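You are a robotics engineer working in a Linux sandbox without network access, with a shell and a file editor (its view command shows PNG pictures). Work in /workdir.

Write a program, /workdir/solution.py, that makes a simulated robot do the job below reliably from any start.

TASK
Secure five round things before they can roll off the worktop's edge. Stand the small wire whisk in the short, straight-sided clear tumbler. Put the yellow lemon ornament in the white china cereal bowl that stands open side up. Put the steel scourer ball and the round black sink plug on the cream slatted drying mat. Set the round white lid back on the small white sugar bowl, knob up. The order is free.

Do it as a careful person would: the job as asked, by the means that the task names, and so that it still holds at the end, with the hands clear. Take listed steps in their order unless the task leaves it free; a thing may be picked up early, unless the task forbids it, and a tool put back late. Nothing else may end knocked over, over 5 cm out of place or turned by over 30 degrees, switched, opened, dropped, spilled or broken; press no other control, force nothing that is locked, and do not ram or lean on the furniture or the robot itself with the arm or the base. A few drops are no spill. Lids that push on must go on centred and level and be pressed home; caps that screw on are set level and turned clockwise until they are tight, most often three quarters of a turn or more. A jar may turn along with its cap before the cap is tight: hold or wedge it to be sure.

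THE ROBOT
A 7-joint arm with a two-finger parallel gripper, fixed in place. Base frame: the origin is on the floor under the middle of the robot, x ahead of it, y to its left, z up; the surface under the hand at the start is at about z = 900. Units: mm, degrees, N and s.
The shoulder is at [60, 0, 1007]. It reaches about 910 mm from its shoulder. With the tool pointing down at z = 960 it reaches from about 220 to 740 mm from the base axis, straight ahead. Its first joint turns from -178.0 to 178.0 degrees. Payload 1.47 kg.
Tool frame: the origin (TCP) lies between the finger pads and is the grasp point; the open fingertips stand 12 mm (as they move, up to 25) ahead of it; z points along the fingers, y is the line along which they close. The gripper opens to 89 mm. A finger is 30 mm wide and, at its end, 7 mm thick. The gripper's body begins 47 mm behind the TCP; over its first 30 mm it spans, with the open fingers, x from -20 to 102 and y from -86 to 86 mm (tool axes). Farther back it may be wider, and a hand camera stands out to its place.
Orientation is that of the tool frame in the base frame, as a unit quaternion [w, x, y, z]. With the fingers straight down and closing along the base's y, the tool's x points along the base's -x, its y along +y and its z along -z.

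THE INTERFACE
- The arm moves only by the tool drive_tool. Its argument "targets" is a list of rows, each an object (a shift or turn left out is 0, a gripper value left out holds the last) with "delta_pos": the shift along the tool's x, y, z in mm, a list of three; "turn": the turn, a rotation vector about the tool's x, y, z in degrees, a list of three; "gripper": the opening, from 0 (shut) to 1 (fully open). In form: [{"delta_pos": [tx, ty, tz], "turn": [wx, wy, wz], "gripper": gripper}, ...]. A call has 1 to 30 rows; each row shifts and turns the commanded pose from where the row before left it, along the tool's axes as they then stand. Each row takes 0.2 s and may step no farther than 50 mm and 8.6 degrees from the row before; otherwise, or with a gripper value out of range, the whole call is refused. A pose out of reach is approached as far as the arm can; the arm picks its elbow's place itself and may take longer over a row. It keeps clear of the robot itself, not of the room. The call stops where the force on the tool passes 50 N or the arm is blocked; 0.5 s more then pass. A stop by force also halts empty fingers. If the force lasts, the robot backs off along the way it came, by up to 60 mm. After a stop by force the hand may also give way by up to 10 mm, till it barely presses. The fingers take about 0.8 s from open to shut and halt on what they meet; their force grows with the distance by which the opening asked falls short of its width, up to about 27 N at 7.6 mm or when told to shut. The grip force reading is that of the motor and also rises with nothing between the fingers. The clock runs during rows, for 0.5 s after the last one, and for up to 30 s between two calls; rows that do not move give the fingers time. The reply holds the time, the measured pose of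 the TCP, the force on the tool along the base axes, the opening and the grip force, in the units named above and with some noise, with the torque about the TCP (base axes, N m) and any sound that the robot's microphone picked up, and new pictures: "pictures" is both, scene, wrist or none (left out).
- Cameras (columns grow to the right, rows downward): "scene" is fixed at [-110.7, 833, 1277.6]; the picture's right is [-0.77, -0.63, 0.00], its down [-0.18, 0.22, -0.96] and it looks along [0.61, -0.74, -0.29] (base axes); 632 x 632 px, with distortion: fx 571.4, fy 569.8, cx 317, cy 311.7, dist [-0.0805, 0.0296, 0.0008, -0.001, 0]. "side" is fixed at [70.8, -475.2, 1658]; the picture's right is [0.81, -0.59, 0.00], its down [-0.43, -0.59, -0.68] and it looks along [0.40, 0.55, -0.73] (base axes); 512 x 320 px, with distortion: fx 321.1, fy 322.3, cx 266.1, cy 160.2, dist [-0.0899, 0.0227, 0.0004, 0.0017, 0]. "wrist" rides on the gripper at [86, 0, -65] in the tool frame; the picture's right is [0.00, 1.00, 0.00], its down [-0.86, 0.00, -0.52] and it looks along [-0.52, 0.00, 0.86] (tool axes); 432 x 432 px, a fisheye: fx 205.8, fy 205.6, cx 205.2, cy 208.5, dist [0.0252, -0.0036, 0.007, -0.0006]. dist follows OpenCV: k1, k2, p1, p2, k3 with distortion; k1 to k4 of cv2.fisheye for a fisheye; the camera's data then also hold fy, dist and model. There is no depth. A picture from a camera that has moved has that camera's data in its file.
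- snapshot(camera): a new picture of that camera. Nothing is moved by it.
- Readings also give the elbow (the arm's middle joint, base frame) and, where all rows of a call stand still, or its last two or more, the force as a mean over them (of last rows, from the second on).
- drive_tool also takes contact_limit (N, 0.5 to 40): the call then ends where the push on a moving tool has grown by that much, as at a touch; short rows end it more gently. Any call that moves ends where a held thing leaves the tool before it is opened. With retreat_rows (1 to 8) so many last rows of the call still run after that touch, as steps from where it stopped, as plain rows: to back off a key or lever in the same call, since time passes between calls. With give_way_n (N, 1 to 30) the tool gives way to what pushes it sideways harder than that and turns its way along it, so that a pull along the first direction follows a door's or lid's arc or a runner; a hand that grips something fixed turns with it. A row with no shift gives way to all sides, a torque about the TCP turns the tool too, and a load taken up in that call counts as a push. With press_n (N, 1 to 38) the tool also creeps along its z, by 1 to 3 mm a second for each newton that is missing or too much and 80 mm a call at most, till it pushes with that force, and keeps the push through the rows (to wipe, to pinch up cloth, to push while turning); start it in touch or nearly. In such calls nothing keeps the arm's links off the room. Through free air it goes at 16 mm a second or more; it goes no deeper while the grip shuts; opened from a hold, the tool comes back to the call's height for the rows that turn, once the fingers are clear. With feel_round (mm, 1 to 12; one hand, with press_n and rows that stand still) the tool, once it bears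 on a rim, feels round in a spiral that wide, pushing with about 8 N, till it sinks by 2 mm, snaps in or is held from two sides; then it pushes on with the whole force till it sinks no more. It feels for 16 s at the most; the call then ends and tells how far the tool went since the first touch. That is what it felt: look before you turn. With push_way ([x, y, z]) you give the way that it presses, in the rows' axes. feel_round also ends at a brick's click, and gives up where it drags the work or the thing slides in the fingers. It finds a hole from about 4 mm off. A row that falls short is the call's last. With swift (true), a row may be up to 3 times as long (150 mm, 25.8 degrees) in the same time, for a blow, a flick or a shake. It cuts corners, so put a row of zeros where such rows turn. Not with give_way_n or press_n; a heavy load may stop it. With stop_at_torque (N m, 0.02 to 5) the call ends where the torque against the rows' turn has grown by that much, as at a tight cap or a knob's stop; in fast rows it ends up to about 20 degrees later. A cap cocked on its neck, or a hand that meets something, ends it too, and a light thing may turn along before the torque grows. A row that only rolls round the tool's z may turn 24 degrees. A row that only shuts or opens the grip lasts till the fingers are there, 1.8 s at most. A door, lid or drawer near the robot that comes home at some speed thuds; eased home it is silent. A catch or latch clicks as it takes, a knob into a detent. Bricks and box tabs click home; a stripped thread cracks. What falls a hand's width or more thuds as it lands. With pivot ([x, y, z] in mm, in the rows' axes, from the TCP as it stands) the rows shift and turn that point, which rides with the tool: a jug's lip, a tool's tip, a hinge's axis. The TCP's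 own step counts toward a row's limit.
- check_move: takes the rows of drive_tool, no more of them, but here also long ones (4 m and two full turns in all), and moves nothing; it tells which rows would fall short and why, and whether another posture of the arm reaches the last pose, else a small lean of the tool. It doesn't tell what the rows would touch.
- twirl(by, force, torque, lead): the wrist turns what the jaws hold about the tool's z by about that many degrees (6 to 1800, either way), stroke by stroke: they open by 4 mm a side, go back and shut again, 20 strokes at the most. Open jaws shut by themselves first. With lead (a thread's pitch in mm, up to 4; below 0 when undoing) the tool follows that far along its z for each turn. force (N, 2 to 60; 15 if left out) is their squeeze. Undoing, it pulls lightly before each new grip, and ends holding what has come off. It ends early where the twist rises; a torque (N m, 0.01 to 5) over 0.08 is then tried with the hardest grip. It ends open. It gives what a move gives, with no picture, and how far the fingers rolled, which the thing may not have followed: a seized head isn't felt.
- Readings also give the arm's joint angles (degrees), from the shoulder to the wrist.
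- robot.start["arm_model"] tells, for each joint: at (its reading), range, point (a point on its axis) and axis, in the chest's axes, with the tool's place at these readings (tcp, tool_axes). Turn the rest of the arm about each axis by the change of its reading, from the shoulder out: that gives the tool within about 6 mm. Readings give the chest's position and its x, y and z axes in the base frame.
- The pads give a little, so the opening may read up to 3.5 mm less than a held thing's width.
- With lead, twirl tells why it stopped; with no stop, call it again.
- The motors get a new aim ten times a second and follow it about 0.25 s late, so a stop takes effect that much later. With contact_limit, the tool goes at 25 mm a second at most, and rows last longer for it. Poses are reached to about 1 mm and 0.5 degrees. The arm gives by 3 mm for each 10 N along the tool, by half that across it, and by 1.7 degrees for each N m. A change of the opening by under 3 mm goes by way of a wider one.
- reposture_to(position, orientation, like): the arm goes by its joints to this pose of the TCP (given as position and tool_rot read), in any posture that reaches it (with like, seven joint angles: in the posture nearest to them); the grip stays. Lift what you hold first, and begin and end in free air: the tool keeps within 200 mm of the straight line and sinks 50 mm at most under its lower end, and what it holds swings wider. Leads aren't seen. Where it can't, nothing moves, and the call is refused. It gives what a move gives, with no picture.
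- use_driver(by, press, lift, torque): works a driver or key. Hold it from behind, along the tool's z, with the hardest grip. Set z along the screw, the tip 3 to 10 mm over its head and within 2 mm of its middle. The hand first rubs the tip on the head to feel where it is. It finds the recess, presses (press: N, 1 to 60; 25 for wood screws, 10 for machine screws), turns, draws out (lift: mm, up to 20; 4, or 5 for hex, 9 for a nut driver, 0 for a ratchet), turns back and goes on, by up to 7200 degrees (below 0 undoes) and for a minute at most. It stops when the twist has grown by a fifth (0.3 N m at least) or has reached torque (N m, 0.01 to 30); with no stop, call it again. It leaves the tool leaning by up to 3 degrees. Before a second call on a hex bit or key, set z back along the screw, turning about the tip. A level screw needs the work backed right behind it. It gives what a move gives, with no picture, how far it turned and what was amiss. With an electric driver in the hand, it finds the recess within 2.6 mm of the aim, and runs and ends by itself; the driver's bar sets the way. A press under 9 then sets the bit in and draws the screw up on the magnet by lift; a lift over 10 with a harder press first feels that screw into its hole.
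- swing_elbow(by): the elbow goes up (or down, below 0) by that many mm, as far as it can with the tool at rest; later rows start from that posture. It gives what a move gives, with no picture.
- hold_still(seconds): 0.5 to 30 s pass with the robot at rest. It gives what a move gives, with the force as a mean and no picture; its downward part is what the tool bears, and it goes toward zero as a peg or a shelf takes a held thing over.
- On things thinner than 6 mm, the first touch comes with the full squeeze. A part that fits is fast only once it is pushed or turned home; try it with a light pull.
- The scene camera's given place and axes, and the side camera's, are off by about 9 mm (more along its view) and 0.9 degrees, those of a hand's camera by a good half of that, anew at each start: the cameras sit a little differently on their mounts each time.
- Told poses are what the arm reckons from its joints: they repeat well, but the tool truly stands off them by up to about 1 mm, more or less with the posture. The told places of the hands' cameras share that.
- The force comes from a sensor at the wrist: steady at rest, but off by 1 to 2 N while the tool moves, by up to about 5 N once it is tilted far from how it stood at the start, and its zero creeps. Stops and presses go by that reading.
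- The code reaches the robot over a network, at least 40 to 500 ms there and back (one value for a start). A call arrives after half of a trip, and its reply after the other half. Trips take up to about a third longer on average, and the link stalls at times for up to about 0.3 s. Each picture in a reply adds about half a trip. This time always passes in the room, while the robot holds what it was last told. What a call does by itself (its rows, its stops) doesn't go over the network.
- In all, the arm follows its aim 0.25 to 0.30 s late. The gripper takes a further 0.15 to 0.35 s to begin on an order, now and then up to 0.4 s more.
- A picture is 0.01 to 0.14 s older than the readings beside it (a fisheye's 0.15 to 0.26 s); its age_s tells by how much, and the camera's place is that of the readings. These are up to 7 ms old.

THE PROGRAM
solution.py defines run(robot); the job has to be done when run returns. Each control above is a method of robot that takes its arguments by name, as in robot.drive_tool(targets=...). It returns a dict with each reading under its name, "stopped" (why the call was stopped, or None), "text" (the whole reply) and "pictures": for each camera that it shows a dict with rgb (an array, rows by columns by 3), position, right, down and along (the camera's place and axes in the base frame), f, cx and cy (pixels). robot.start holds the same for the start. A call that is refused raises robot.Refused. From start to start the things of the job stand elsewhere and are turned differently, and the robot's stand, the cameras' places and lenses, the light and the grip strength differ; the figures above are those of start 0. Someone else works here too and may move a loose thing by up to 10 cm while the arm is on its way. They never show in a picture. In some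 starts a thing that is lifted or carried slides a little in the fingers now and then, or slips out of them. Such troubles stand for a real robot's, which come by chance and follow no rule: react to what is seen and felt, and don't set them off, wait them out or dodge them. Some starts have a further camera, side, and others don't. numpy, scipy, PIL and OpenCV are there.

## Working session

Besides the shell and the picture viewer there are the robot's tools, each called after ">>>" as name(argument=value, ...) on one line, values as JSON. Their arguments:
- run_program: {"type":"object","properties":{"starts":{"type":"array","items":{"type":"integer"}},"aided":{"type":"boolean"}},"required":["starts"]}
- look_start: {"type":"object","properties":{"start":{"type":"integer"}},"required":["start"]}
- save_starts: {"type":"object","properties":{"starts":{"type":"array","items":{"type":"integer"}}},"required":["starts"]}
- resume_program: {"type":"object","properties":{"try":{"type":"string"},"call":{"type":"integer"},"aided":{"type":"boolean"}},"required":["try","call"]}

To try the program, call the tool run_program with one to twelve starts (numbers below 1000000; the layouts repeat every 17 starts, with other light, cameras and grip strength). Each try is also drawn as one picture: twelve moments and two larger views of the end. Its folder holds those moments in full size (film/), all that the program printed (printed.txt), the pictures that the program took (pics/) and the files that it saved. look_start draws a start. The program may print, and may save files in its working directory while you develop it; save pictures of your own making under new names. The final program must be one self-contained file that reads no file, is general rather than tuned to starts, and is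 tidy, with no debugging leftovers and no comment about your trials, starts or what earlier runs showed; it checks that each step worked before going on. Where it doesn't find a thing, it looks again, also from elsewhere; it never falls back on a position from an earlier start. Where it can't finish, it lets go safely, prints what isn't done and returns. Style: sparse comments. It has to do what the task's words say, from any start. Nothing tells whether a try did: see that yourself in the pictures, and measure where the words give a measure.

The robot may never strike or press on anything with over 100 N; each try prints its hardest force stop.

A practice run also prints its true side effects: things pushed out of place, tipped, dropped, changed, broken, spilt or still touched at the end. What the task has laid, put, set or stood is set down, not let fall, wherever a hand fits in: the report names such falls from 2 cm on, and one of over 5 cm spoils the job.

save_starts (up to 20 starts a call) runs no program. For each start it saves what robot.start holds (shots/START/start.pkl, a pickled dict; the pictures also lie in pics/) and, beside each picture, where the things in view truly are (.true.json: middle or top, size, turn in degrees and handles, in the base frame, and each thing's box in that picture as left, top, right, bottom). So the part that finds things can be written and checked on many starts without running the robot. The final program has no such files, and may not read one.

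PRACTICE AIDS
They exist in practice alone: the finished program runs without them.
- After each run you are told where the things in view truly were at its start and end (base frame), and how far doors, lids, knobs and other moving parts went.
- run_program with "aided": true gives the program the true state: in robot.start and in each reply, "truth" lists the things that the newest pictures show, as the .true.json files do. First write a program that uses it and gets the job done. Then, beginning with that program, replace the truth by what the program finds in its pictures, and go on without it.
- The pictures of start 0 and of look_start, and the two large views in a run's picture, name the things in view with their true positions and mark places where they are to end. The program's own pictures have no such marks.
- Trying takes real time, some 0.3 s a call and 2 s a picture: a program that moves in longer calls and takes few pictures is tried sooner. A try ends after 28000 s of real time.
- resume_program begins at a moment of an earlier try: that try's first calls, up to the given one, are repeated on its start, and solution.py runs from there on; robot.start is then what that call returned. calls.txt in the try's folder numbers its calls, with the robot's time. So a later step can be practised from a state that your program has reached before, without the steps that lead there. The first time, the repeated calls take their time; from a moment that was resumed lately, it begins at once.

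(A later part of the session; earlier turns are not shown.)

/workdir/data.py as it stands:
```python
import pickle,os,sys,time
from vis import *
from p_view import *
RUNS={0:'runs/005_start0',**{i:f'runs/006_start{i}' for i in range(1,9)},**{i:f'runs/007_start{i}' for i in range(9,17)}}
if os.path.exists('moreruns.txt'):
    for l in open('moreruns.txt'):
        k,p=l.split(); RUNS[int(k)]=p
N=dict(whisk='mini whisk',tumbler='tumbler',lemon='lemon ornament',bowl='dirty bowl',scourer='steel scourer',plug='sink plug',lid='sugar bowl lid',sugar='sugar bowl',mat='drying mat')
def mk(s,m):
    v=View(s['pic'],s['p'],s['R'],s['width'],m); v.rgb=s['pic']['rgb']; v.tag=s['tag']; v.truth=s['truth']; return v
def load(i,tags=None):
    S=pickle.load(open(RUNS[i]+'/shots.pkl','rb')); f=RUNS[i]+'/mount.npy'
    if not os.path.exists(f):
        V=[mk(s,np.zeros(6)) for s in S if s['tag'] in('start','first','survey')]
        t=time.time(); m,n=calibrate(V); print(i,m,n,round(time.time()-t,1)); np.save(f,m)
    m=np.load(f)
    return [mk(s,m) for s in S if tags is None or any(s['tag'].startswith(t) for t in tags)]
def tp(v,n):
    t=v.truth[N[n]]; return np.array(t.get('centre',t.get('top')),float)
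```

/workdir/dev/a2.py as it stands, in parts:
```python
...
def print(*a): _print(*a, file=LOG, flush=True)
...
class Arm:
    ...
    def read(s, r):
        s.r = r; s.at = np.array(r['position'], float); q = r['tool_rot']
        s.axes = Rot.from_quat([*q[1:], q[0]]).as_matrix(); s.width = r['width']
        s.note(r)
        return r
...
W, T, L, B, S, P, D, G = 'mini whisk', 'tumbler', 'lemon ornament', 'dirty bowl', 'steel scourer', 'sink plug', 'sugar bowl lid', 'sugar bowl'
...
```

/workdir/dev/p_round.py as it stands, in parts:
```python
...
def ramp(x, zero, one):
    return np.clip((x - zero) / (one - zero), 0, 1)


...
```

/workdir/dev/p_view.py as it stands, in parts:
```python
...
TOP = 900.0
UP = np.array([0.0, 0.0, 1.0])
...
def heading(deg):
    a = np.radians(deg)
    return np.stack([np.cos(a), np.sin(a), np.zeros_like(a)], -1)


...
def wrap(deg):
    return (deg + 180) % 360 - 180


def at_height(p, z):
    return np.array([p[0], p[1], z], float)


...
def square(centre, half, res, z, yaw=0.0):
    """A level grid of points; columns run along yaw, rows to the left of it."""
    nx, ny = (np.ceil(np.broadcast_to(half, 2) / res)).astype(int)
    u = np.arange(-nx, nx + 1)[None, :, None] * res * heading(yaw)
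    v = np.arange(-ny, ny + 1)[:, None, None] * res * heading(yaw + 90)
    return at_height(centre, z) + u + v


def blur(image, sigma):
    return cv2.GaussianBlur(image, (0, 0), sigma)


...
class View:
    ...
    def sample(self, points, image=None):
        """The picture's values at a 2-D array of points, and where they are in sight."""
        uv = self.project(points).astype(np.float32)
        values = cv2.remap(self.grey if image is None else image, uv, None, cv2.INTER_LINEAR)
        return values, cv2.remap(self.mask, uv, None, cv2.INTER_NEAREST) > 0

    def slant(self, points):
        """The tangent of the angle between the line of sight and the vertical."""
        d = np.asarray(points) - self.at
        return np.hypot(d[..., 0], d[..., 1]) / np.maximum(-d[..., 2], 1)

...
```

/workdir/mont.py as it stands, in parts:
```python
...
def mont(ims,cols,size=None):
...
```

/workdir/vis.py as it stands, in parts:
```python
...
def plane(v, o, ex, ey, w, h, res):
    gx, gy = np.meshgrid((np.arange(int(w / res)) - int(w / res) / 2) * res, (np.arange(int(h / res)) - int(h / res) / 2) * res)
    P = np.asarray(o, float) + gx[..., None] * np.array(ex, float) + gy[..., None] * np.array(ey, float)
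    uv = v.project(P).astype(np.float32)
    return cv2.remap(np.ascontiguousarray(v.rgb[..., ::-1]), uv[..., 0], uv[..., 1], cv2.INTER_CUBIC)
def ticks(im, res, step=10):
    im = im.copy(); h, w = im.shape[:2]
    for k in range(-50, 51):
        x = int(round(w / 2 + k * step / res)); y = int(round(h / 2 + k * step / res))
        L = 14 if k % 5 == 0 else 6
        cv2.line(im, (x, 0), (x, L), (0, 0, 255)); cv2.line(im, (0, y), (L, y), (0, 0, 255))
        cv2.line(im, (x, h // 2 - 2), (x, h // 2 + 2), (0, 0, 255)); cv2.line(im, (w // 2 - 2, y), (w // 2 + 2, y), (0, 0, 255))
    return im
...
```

View /workdir/v/a.png

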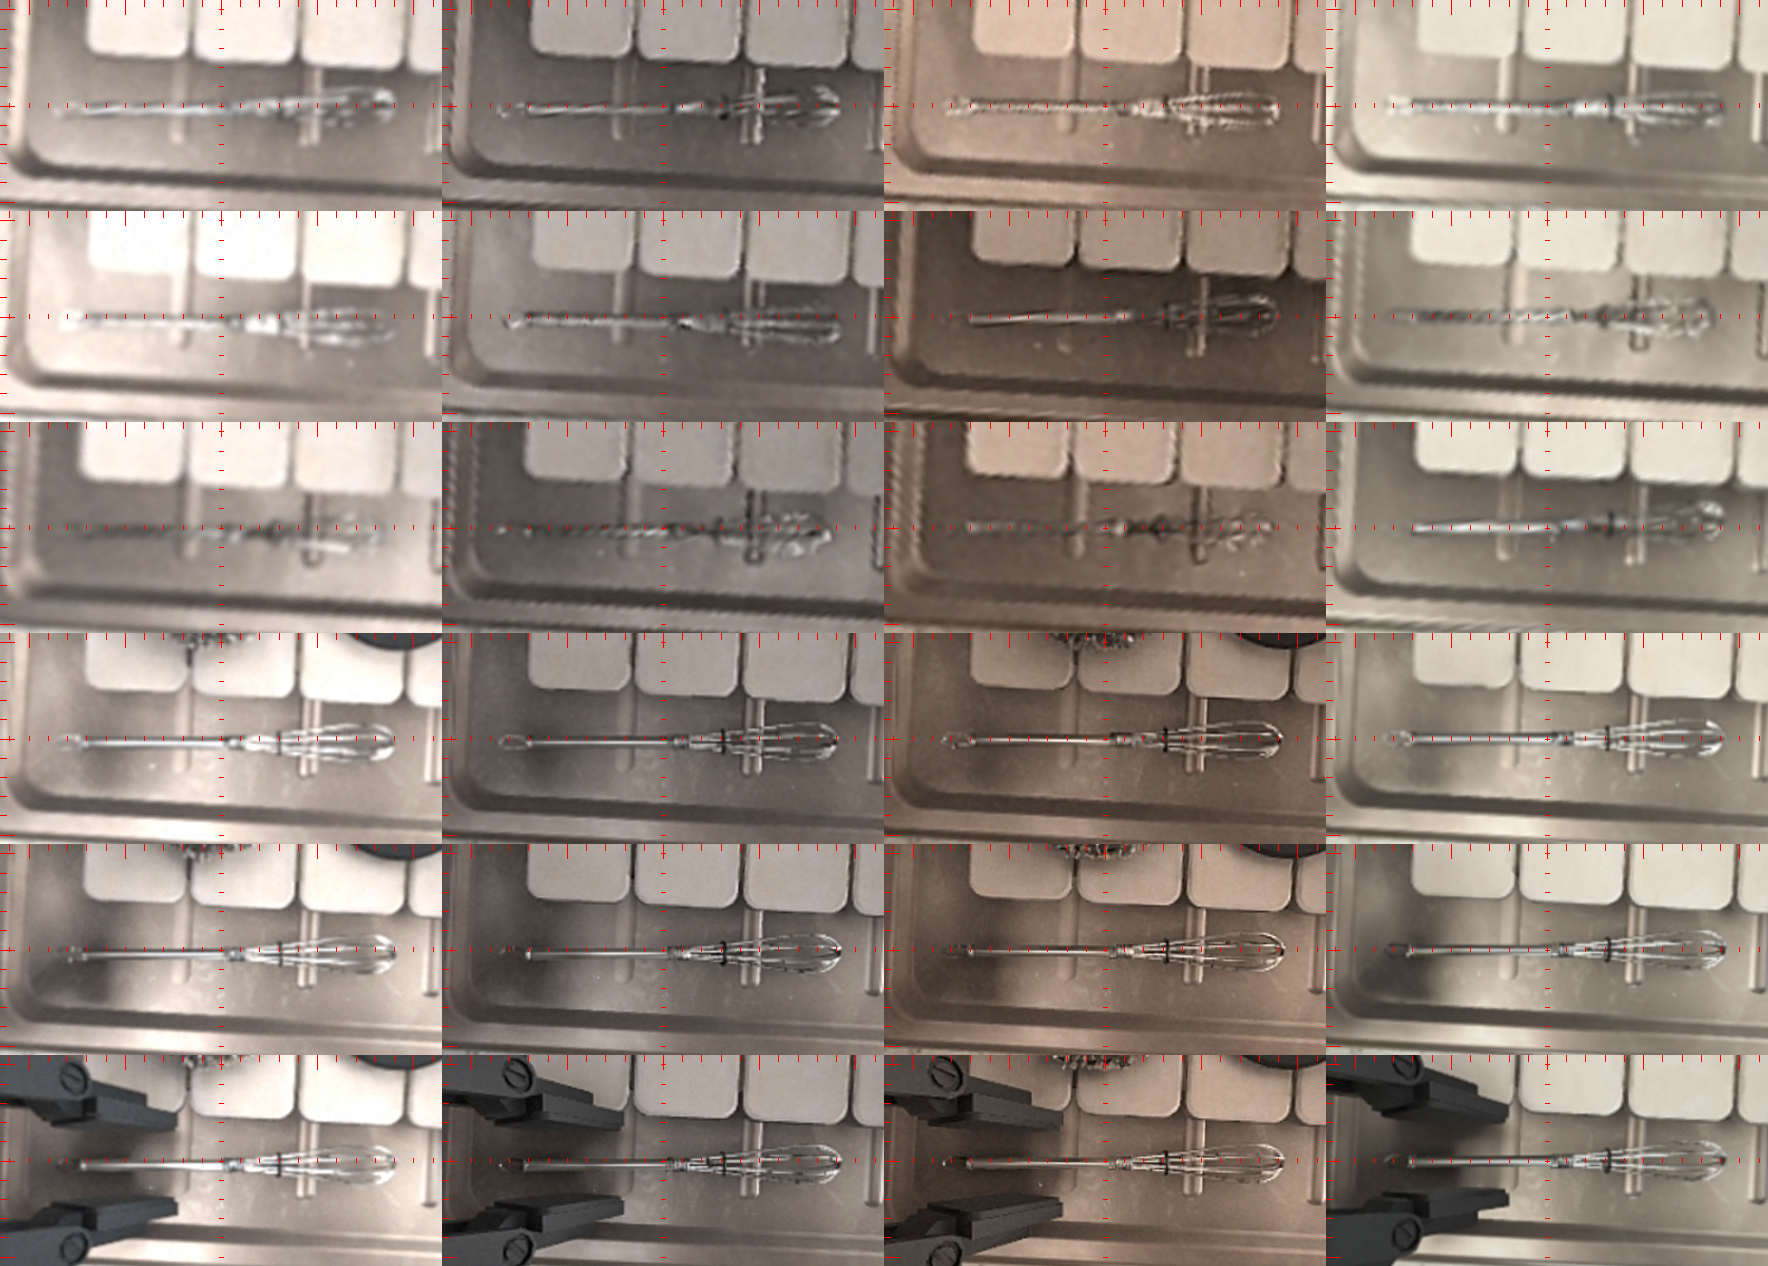

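```bash
cd /workdir; cat > dev/p_whisk.py <<'EOF'
from p_round import *


# ---------------------------------------------------------------- whisk

# stations along the whisk from handle to balloon: (place, half width)
WHISK_OUTLINE = [(-62, 2), (-40, 2), (-18, 2), (4, 3), (28, 5), (52, 8), (74, 9)]


def detail_map(views, points):
    """The amount of fine detail at each point, as the views agree on it."""
    total, weight = 0, 1e-3
    for view in views:
        fine = np.sqrt(blur((view.grey - blur(view.grey, 1.0)) ** 2, 0.6))
        value, seen = view.sample(points, fine / (fine + 0.04))
        w = seen * (200 / np.linalg.norm(points - view.at, axis=-1)) ** 4 * ramp(view.slant(points), 1.6, 0.6)
        total, weight = total + value * w, weight + w
    return (total / weight).astype(np.float32)


def whisk_score(detail, res):
    """How well a whisk that points along the columns fits at each place."""
    strips = cv2.blur(detail, (int(22 / res) | 1, 1))
    pad = int(115 / res)
    padded = np.pad(strips, pad)

    def strip(x, y):
        j, i = pad + round(y / res), pad + round(x / res)
        return padded[j:j + detail.shape[0], i:i + detail.shape[1]]

    parts = []
    for x, half in WHISK_OUTLINE:
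        inside = np.minimum(strip(x, 0.75 * half), strip(x, -0.75 * half))
        parts.append(0.5 * (inside + np.minimum(inside, strip(x, 0)))
                     - np.maximum(strip(x, half + 6), strip(x, -half - 6)))
    ends = np.minimum(strip(78, 0) - strip(101, 0), strip(-66, 0) - strip(-101, 0))
    return (np.mean(parts, 0) + np.min(parts, 0) + 0.5 * ends) / 2.5


def whisk_map(views, centre, half, res, z, yaws):
    """The best fit at each point of a square, and the heading of the balloon that gives it."""
    points = square(centre, half + 115, res, z)
    detail = detail_map(views, points)
    size = detail.shape[::-1]
    best, best_yaw = np.full(detail.shape, -1.0), np.zeros(detail.shape)
    for yaw in yaws:
        turn = cv2.getRotationMatrix2D(((size[0] - 1) / 2, (size[1] - 1) / 2), yaw, 1)
        score = whisk_score(cv2.warpAffine(detail, turn, size), res)
        score = cv2.warpAffine(score, turn, size, flags=cv2.INTER_LINEAR | cv2.WARP_INVERSE_MAP)
        best_yaw[score > best] = yaw
        best = np.maximum(best, score)
    return np.where(np.linalg.norm(points - at_height(centre, z), axis=-1) <= half, best, -1), best_yaw, points
EOF
cat > t11.py <<'EOF'
from data import *
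from p_whisk import *
t0=time.time(); ims=[]
for i in range(17):
    V=load(i); S=[v for v in V if v.tag=='survey']; th=S[-1].truth['drying mat']['yaw']+90; mat=tp(S[-1],'mat')
    t=tp(S[-1],'whisk'); y=S[-1].truth['mini whisk']['yaw']+90
    s,Y,P=whisk_map(S,mat-350*heading(th+90),560,2,906,np.arange(0,360,3.))
    d=np.linalg.norm(P[...,:2]-t[:2],axis=2)
    a=np.unravel_index(np.where(d<20,s,-1).argmax(),s.shape); b=np.unravel_index(np.where(d>60,s,-1).argmax(),s.shape)
    e=P[a]-t; q=P[b]-mat
    txt='%d true %.2f err %.0f %.0f %.0f false %.2f at %.0f %.0f'%(i,s[a],e@heading(y),e@heading(y+90),wrap(Y[a]-y),s[b],q@heading(th),q@heading(th+90))
    for tag in('over whisk','over2 whisk','pre whisk'):
        v=[v for v in V if v.tag==tag][-1]; t=tp(v,'whisk')
        s,Y,P=whisk_map([v],t,25,1,906,np.arange(-6,6.1,1)+round(y)); a=np.unravel_index(s.argmax(),s.shape); e=P[a]-t
        txt+=' | %.2f %4.1f %4.1f %4.1f'%(s[a],e@heading(y),e@heading(y+90),wrap(Y[a]-y))
    print(txt)
    if i in(3,12): ims.append((detail_map(S,square(mat-350*heading(th+90),(400,650),1.5,906,th))*300).clip(0,255).astype(np.uint8).T[::-1,::-1].T.T)
print((time.time()-t0)/17); cv2.imwrite('v/a.png',mont(ims,2))
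EOF
python t11.py
```

```text
0 true 0.09 err 3 1 -177 false 0.18 at -132 -28 | 0.27  1.0 -0.1 -1.0 | 0.22  3.9 -1.2 -1.0 | 0.19 10.9 -1.6 -1.0
1 true 0.15 err -11 1 0 false 0.22 at -130 80 | 0.38  2.2  2.0  1.0 | 0.33  4.3  1.2  2.0 | 0.32  4.3  1.2  2.0
2 true 0.18 err 3 -1 0 false 0.22 at -130 15 | 0.35  2.8 -0.1  1.0 | 0.35  6.3 -1.0 -1.0 | 0.31  3.5 -0.9  2.0
3 true 0.09 err -2 -2 0 false 0.19 at -20 -42 | 0.32  4.2 -1.6  0.0 | 0.28  4.8 -2.4 -1.0 | 0.25  3.4 -2.3 -1.0
4 true 0.11 err -11 1 0 false 0.21 at -130 74 | 0.28  5.7  1.1  1.0 | 0.25  4.3  1.2  2.0 | 0.21  5.7  1.1  2.0
5 true 0.15 err 1 -1 0 false 0.23 at -130 -28 | 0.36  3.9 -1.2  0.0 | 0.35  5.9 -2.3 -1.0 | 0.29  5.9 -1.3 -1.0
6 true 0.19 err 1 -1 0 false 0.24 at -76 -32 | 0.38  1.0 -0.1  1.0 | 0.38  3.9 -1.2 -1.0 | 0.30  0.0  0.0  2.0
7 true 0.19 err 3 -1 0 false 0.26 at -130 -32 | 0.31  5.0 -0.3  1.0 | 0.29  5.0 -0.3  1.0 | 0.24  1.9 -1.1  2.0
8 true 0.16 err -2 2 0 false 0.21 at -20 -28 | 0.35  3.0  2.7  1.0 | 0.31  6.5  1.8  0.0 | 0.26  6.5  3.2  2.0
9 true 0.14 err -1 -1 0 false 0.19 at -132 14 | 0.35  3.9 -1.2 -1.0 | 0.31  3.0 -0.2  1.0 | 0.25  3.9 -1.2 -1.0
10 true 0.12 err 1 -1 0 false 0.17 at -184 6 | 0.28  2.8 -0.1  0.0 | 0.25  4.2 -0.2  1.0 | 0.21  3.5 -0.9 -1.0
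11 true 0.18 err -0 -1 0 false 0.20 at -132 -29 | 0.35  4.9 -1.0 -1.0 | 0.35  7.7 -1.1 -1.0 | 0.27 14.8 -1.5 -1.0
12 true 0.19 err 2 -2 0 false 0.23 at -130 15 | 0.35  3.5 -0.9  1.0 | 0.28  3.4 -2.3 -1.0 | 0.26  4.2 -1.6  2.0
13 true 0.16 err -0 -1 0 false 0.22 at -21 -26 | 0.37  1.4 -0.1  0.0 | 0.36  1.4 -0.1  1.0 | 0.35  2.8 -0.1  1.0
14 true 0.17 err -0 -1 0 false 0.22 at -130 12 | 0.36  3.6  0.5  1.0 | 0.33  7.1  1.0  1.0 | 0.32  6.3 -1.0  0.0
15 true 0.19 err 1 -1 0 false 0.26 at -132 -30 | 0.34  1.0 -0.1  1.0 | 0.34  2.9 -2.2 -1.0 | 0.33 -0.1 -1.0  2.0
16 true 0.08 err -11 -2 0 false 0.16 at -130 74 | 0.25  2.8 -1.6  0.0 | 0.20  4.1 -3.0 -1.0 | 0.16 17.5 -3.0 -1.0
4.304854421054616
```

View /workdir/v/a.png

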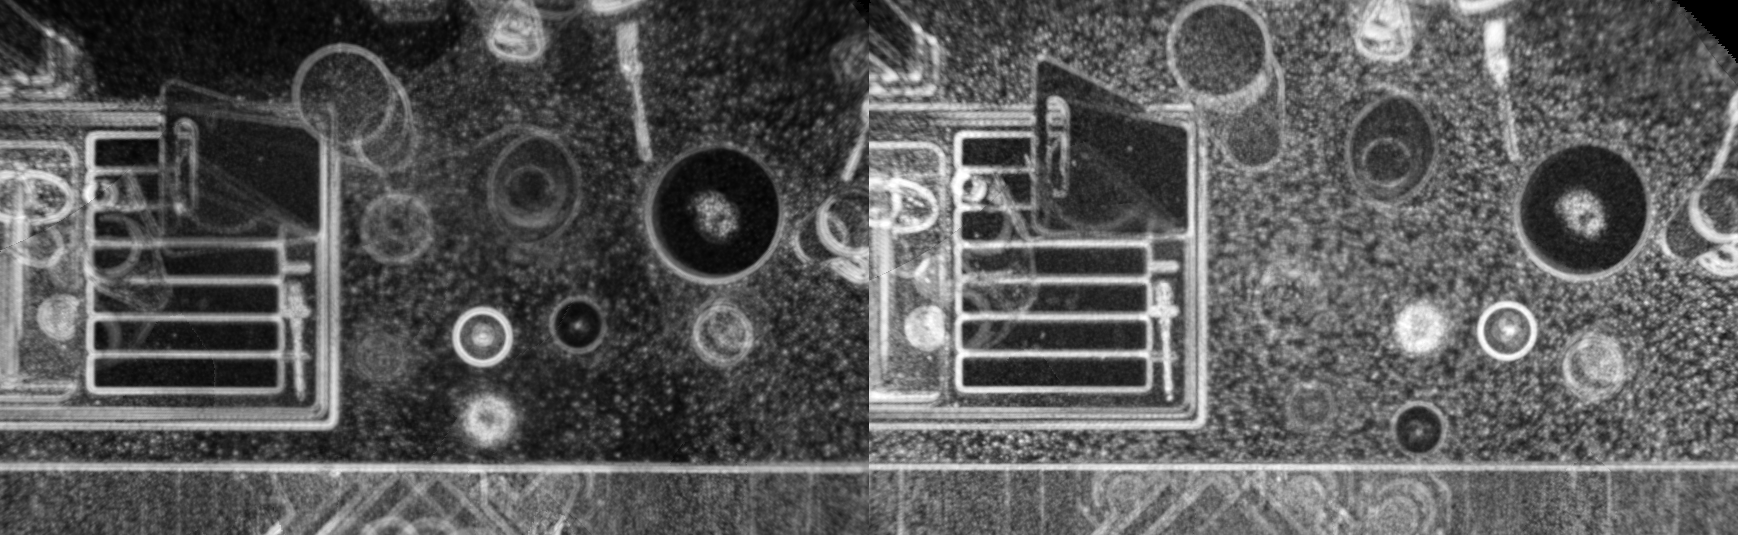

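```bash
cd /workdir; python - <<'EOF'
s=open('dev/p_whisk.py').read()
a=s.index("    parts = []"); b=s.index("def whisk_map")
s=s[:a]+'''    def both(x, y, pick):
        return pick(strip(x, y), strip(x, -y))

    parts = [0.5 * (both(x, 0.75 * half, np.minimum) + strip(x, 0)) - both(x, half + 7, np.add) / 2
             for x, half in WHISK_OUTLINE]
    ends = np.minimum(strip(76, 0) - strip(103, 0), strip(-66, 0) - strip(-103, 0))
    taper = np.minimum(both(52, 8, np.minimum), both(72, 8, np.minimum)) - np.maximum(
        both(-62, 8, np.add), both(-36, 8, np.add)) / 2
    cues = np.array([np.mean(parts, 0), np.min(parts, 0), ends, taper])
    return np.prod(np.maximum(cues, 0), 0) ** 0.25


'''+s[b:]
open('dev/p_whisk.py','w').write(s)
EOF
python t11.py
```

```text
0 true 0.15 err 1 1 0 false 0.16 at -188 64 | 0.26 -10.0 -0.5  1.0 | 0.19  5.9 -1.3 -1.0 | 0.13 22.0 -0.2  0.0
1 true 0.19 err -3 1 0 false 0.20 at 273 98 | 0.35 -5.6  1.7  1.0 | 0.29  4.3  1.2  2.0 | 0.26  4.3  1.2  2.0
2 true 0.23 err 1 -2 0 false 0.19 at 264 -651 | 0.38  0.0  0.0  1.0 | 0.35  6.3 -1.0 -1.0 | 0.30  9.8 -1.9  0.0
3 true 0.14 err 1 -2 0 false 0.15 at -301 -136 | 0.33 -0.1 -1.4  1.0 | 0.25  4.8 -2.4 -1.0 | 0.25  4.8 -3.8  0.0
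4 true 0.16 err -8 0 0 false 0.15 at 274 125 | 0.28  3.6  1.9  1.0 | 0.26  4.3  1.2  2.0 | 0.17 -12.0  1.3  1.0
5 true 0.24 err 3 -1 0 false 0.17 at 134 -184 | 0.37 -0.1 -1.0  1.0 | 0.33  6.9 -1.4 -1.0 | 0.29  8.9 -2.5  0.0
6 true 0.25 err 1 -1 0 false 0.19 at -132 -60 | 0.41 -1.0  0.1  1.0 | 0.29 -0.1 -1.0  2.0 | 0.25  6.9 -1.4  0.0
7 true 0.24 err 1 -1 0 false 0.18 at -74 22 | 0.34  3.0  0.8  1.0 | 0.28  7.9 -1.4 -1.0 | 0.24 -0.1 -2.0 -1.0
8 true 0.20 err -1 0 0 false 0.19 at -75 19 | 0.36  1.6  2.8  1.0 | 0.29  7.9  1.7  0.0 | 0.23  6.5  3.2  2.0
9 true 0.17 err -1 -1 0 false 0.16 at 262 -654 | 0.34  3.9 -1.2 -1.0 | 0.28  6.9 -1.4 -1.0 | 0.21 -12.1 -2.4  2.0
10 true 0.15 err 1 -1 0 false 0.15 at 550 -303 | 0.26 -3.5  0.9  1.0 | 0.19  2.7 -3.0  0.0 | 0.22 -12.1 -1.5  2.0
11 true 0.20 err -3 -1 0 false 0.18 at -187 74 | 0.34  3.5 -0.9 -1.0 | 0.32  7.7 -1.1 -1.0 | 0.24  7.0 -1.8  0.0
12 true 0.23 err 2 -2 0 false 0.18 at -132 -71 | 0.36  3.5 -0.9  1.0 | 0.28  6.3 -1.0  1.0 | 0.30  7.0 -1.8  2.0
13 true 0.19 err -3 -1 0 false 0.19 at -129 163 | 0.37 -2.8  0.1  1.0 | 0.33  0.0  0.0  1.0 | 0.32  1.4 -0.1  1.0
14 true 0.20 err -0 -1 0 false 0.18 at 262 -651 | 0.36  2.2  0.6  1.0 | 0.30  8.5 -0.4 -1.0 | 0.29  6.3 -1.0  0.0
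15 true 0.22 err 1 -1 0 false 0.17 at -76 24 | 0.36  0.0  0.0  1.0 | 0.34  2.9 -2.2 -1.0 | 0.36 -0.1 -1.0  2.0
16 true 0.12 err -11 -2 0 false 0.16 at -185 50 | 0.26 -0.1 -1.4  1.0 | 0.19  7.7 -2.5  0.0 | 0.18 11.1 -4.8  1.0
5.435225458706126
```

```bash
cd /workdir; cat > t12.py <<'EOF'
from data import *
from p_whisk import *
t0=time.time(); ims=[]; avg=0
for i in range(17):
    V=load(i); S=[v for v in V if v.tag=='survey']; th=S[-1].truth['drying mat']['yaw']+90; mat=tp(S[-1],'mat')
    t=tp(S[-1],'whisk'); y=S[-1].truth['mini whisk']['yaw']+90; txt=str(i)
    for tags in(('over whisk',),('over whisk','over2 whisk')):
        vs=[[v for v in V if v.tag==tag][-1] for tag in tags]
        s,Y,P=whisk_map(vs,t,170,1.3,906,np.arange(0,360,3.))
        d=np.linalg.norm(P[...,:2]-t[:2],axis=2); near=(d<25)&(abs(wrap(Y-y))<20)
        a=np.unravel_index(np.where(near,s,-1).argmax(),s.shape); b=np.unravel_index(np.where(~near&((d>45)|(abs(wrap(Y-y))>20)),s,-1).argmax(),s.shape)
        e=P[a]-t; q=P[b]-mat
        txt+=' | true %.2f err %3.0f %3.0f %3.0f false %.2f at %4.0f %4.0f %4.0f'%(s[a],e@heading(y),e@heading(y+90),wrap(Y[a]-y),s[b],q@heading(th),q@heading(th+90),wrap(Y[b]-y))
    print(txt)
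    D=detail_map(vs[:1],square(t,(130,50),0.6,906,y)); avg=avg+D/17
    if i in(0,3,12,16,10): ims.append((D*300).clip(0,255).astype(np.uint8))
    if i in(0,3,12,16,10): ims.append((detail_map(S,square(t,(130,50),0.6,906,y))*300).clip(0,255).astype(np.uint8))
ims.append(ticks(cv2.cvtColor((avg*300).clip(0,255).astype(np.uint8),cv2.COLOR_GRAY2BGR),0.6))
print((time.time()-t0)/17); cv2.imwrite('v/a.png',mont(ims,4))
EOF
python t12.py
```

```text
0 | true 0.26 err -12  -1   0 false 0.16 at -139 -198  174 | true 0.18 err   6  -2   0 false 0.14 at   53 -121 -105
1 | true 0.33 err   4  -0   0 false 0.23 at -135    9  -99 | true 0.28 err   6  -0   0 false 0.23 at -135   -0  -99
2 | true 0.35 err   3   1   0 false 0.23 at -134   13  -99 | true 0.32 err   7  -2   0 false 0.24 at -134   16  -99
3 | true 0.32 err   1  -1   0 false 0.20 at -136 -199  174 | true 0.27 err   2  -0   0 false 0.21 at -136   -8  -99
4 | true 0.26 err   5   3   0 false 0.21 at -134   -4  -99 | true 0.22 err   3   3   0 false 0.23 at -135   -1  -99
5 | true 0.35 err   0   0   0 false 0.23 at -132   25  -96 | true 0.31 err   8  -2   0 false 0.22 at -132   25  -96
6 | true 0.37 err   0   1   0 false 0.17 at  -65  -69  135 | true 0.30 err   0   1   0 false 0.25 at -136   -5  -99
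7 | true 0.33 err   4   1   0 false 0.28 at -135   -7  -99 | true 0.27 err   1   1   0 false 0.28 at -134   -5  -99
8 | true 0.34 err   4   3   0 false 0.26 at -136   15  -99 | true 0.30 err   7   1   0 false 0.26 at -136    2  -99
9 | true 0.31 err   2  -3   0 false 0.21 at  -74   22   84 | true 0.28 err   8  -2   0 false 0.22 at  -74   22   84
10 | true 0.25 err  -6   1   0 false 0.18 at -235 -119  -90 | true 0.18 err  -3  -3   0 false 0.18 at  -72   20   84
11 | true 0.31 err   4  -2   0 false 0.25 at  -75   23   84 | true 0.31 err   8  -1   0 false 0.24 at  -75   23   84
12 | true 0.33 err   2  -0   0 false 0.21 at  -74  -80  -90 | true 0.27 err   2  -0   0 false 0.22 at  -73  -81  -90
13 | true 0.36 err  -5   1   0 false 0.22 at  -75   22   84 | true 0.32 err  -6   1   0 false 0.24 at  -75   23   84
14 | true 0.33 err   2   2   0 false 0.21 at  -74  -79  -90 | true 0.30 err   8  -1   0 false 0.22 at  -74  -79  -90
15 | true 0.34 err   0   0   0 false 0.22 at  -75  -81  -90 | true 0.31 err   5  -3   0 false 0.23 at  -75  -81  -90
16 | true 0.25 err   2  -0   0 false 0.17 at  -73  -81  -90 | true 0.20 err   7  -2   0 false 0.19 at  -74  -81  -90
4.107566230437335
```

View /workdir/v/a.png

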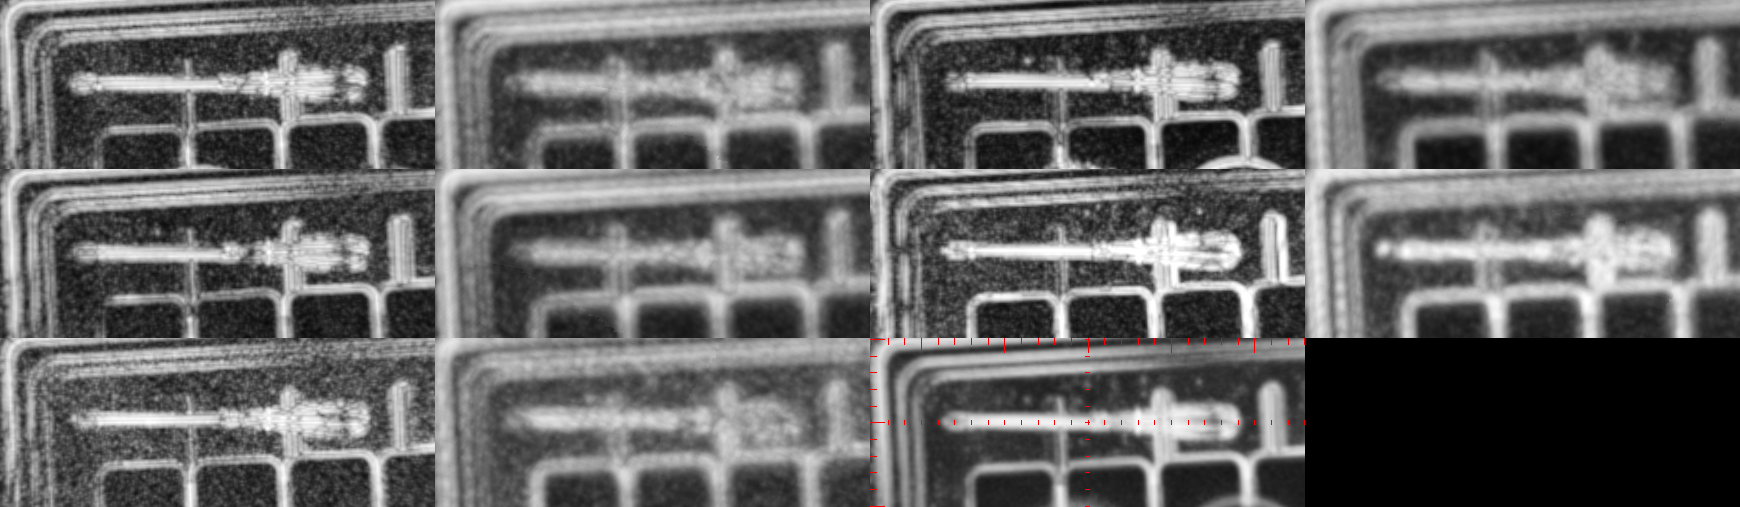

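```bash
cd /workdir; cat > t13.py <<'EOF'
from data import *
from p_whisk import *
def hmap(V,P):
    ims=[]
    for v in V:
        fine=np.sqrt(blur((v.grey-blur(v.grey,1.0))**2,0.6))
        L=blur(v.log,1.0)
        col=np.maximum(ramp(L[...,2]-L[...,0],0.08,0.2),ramp(np.ptp(L,axis=2),0.5,0.7))
        ims.append(cv2.dilate(np.maximum(ramp(fine,0.02,0.045),col).astype(np.float32),np.ones((3,3),np.uint8)))
    H=np.zeros(P.shape[:2]); 
    for h in range(32,240,6):
        Q=P+h*UP; tot=0; n=0
        for v,im in zip(V,ims):
            e,seen=v.sample(Q,im); seen=seen&(v.slant(Q)<2.0)
            tot=tot+(1-e)*seen; n=n+seen
        H[(n>=4)&(tot<0.12*n)]=h
    return H
ims=[]
for i in (0,3,7,12,14,16):
    V=load(i,['start','first','survey']); th=V[-1].truth['drying mat']['yaw']+90; mat=tp(V[-1],'mat')
    P=square(mat+50*heading(th)-400*heading(th+90),(380,700),4,TOP,th); t=time.time()
    H=hmap(V,P); print(time.time()-t)
    im=cv2.applyColorMap((H*255/240).astype(np.uint8),cv2.COLORMAP_JET); im[H==0]=0
    ims.append(cv2.resize(np.ascontiguousarray(im.transpose(1,0,2)[::-1,::-1]),None,fx=2.4,fy=2.4,interpolation=cv2.INTER_NEAREST))
cv2.imwrite('v/a.png',mont(ims,2))
EOF
python t13.py
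```

```text
1.7710201740264893
1.7489871978759766
2.176839828491211
1.7535367012023926
1.7404460906982422
1.7506077289581299
```

View /workdir/v/a.png

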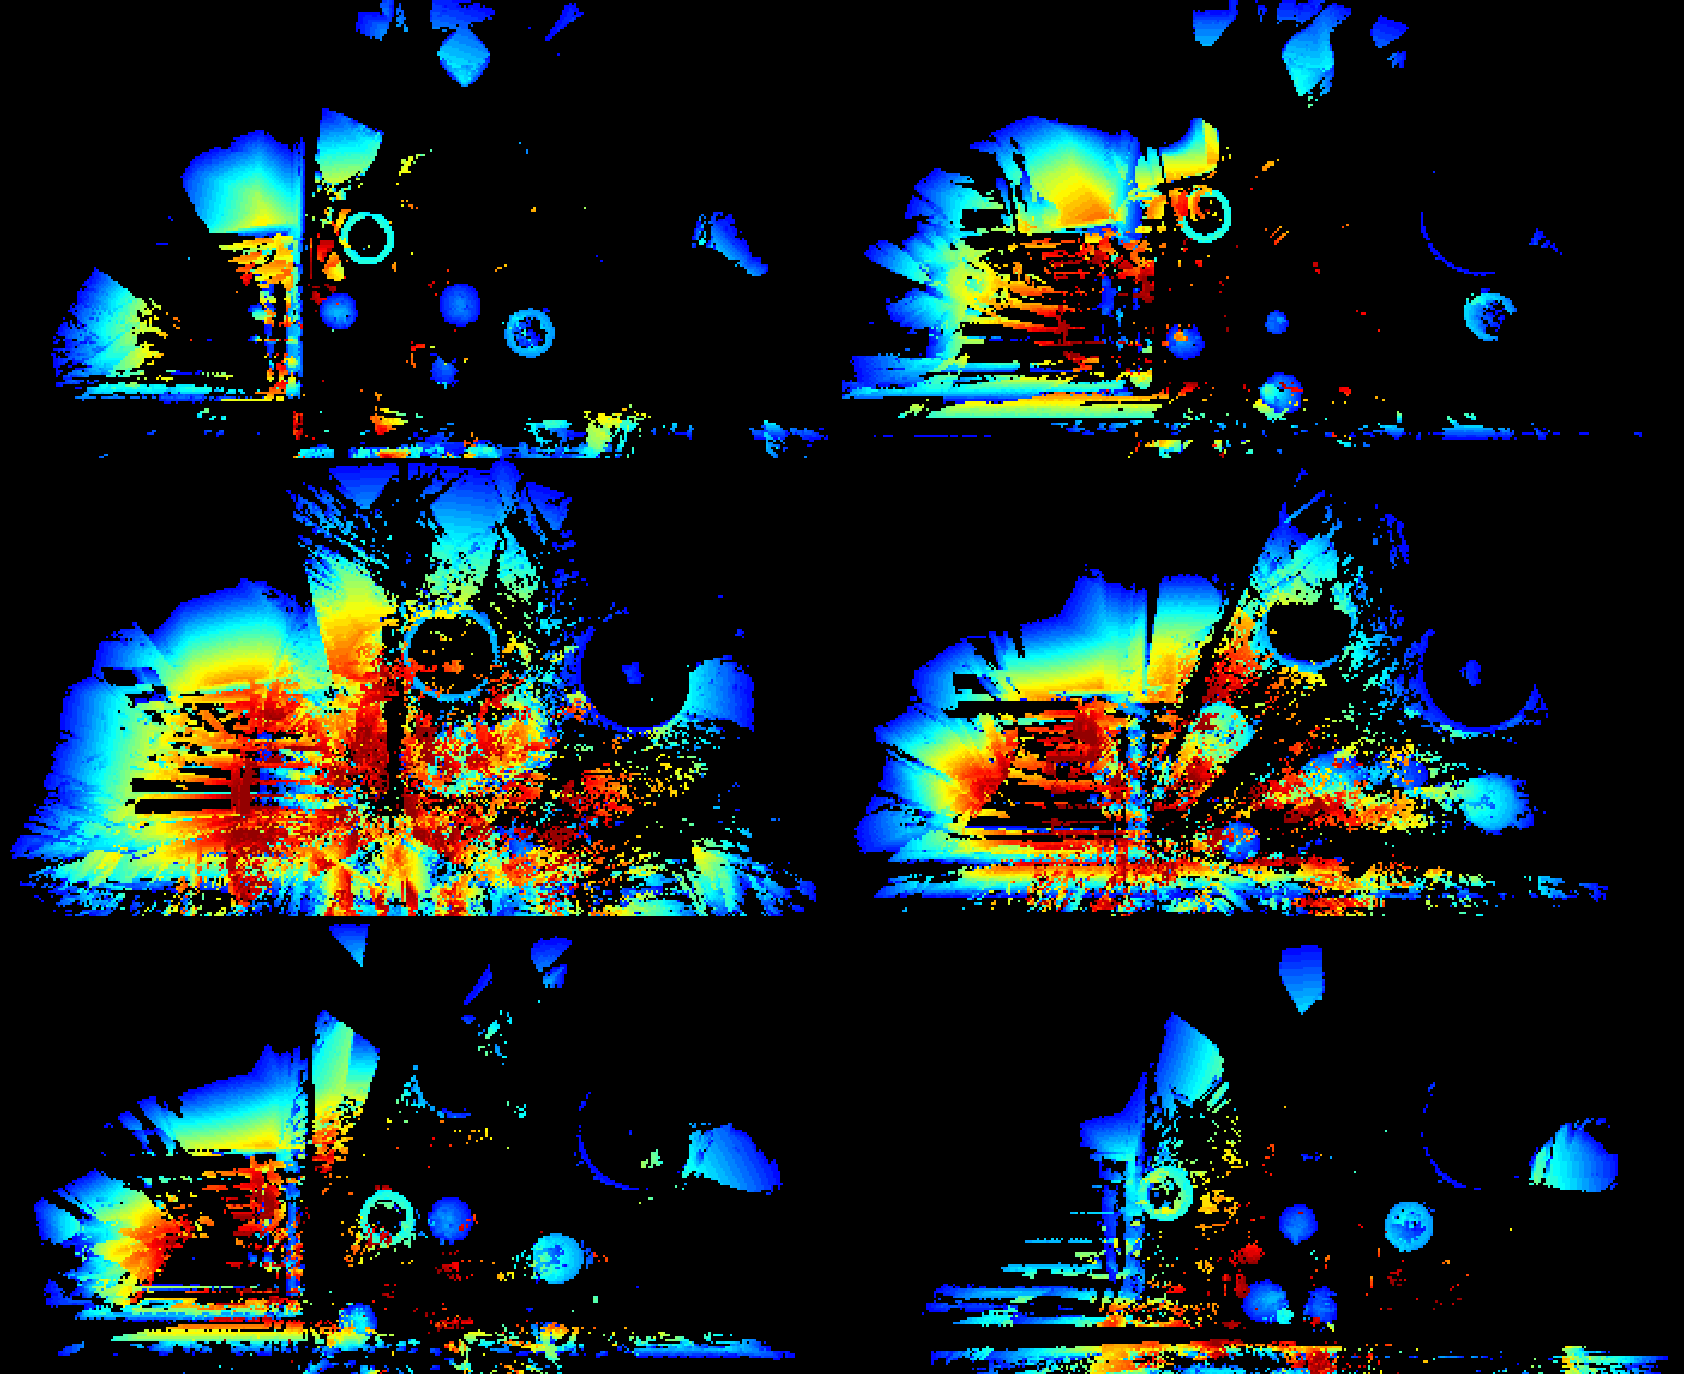

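```bash
cd /workdir; cat > t14.py <<'EOF'
from data import *
from p_whisk import *
ims=[]
for i in (3,12,7,16):
    V=load(i,['first','survey']); th=V[-1].truth['drying mat']['yaw']+90; mat=tp(V[-1],'mat'); c=at_height(mat,913)
    vs=sorted(V,key=lambda v:v.slant(c))[:4]
    for v in vs: ims.append(plane(v,c,heading(th-90),-heading(th),440,440,1.5))
    P=square(c,219,1.5,913,th)
    T=lambda a:np.ascontiguousarray(np.swapaxes(a,0,1)[::-1,::-1])
    E=[]
    for v in vs:
        fine=np.sqrt(blur((v.grey-blur(v.grey,1.0))**2,0.6)); e,seen=v.sample(P,fine); E.append(np.where(seen,e,np.nan))
    ims.append(T((np.nan_to_num(np.nanmin(E,0))*8000).clip(0,255).astype(np.uint8)))
    ims.append(T((np.nan_to_num(np.nanmedian(E,0))*8000).clip(0,255).astype(np.uint8)))
cv2.imwrite('v/a.png',mont(ims,6))
EOF
python t14.py 2>/dev/null
```

```text
(no output)
```

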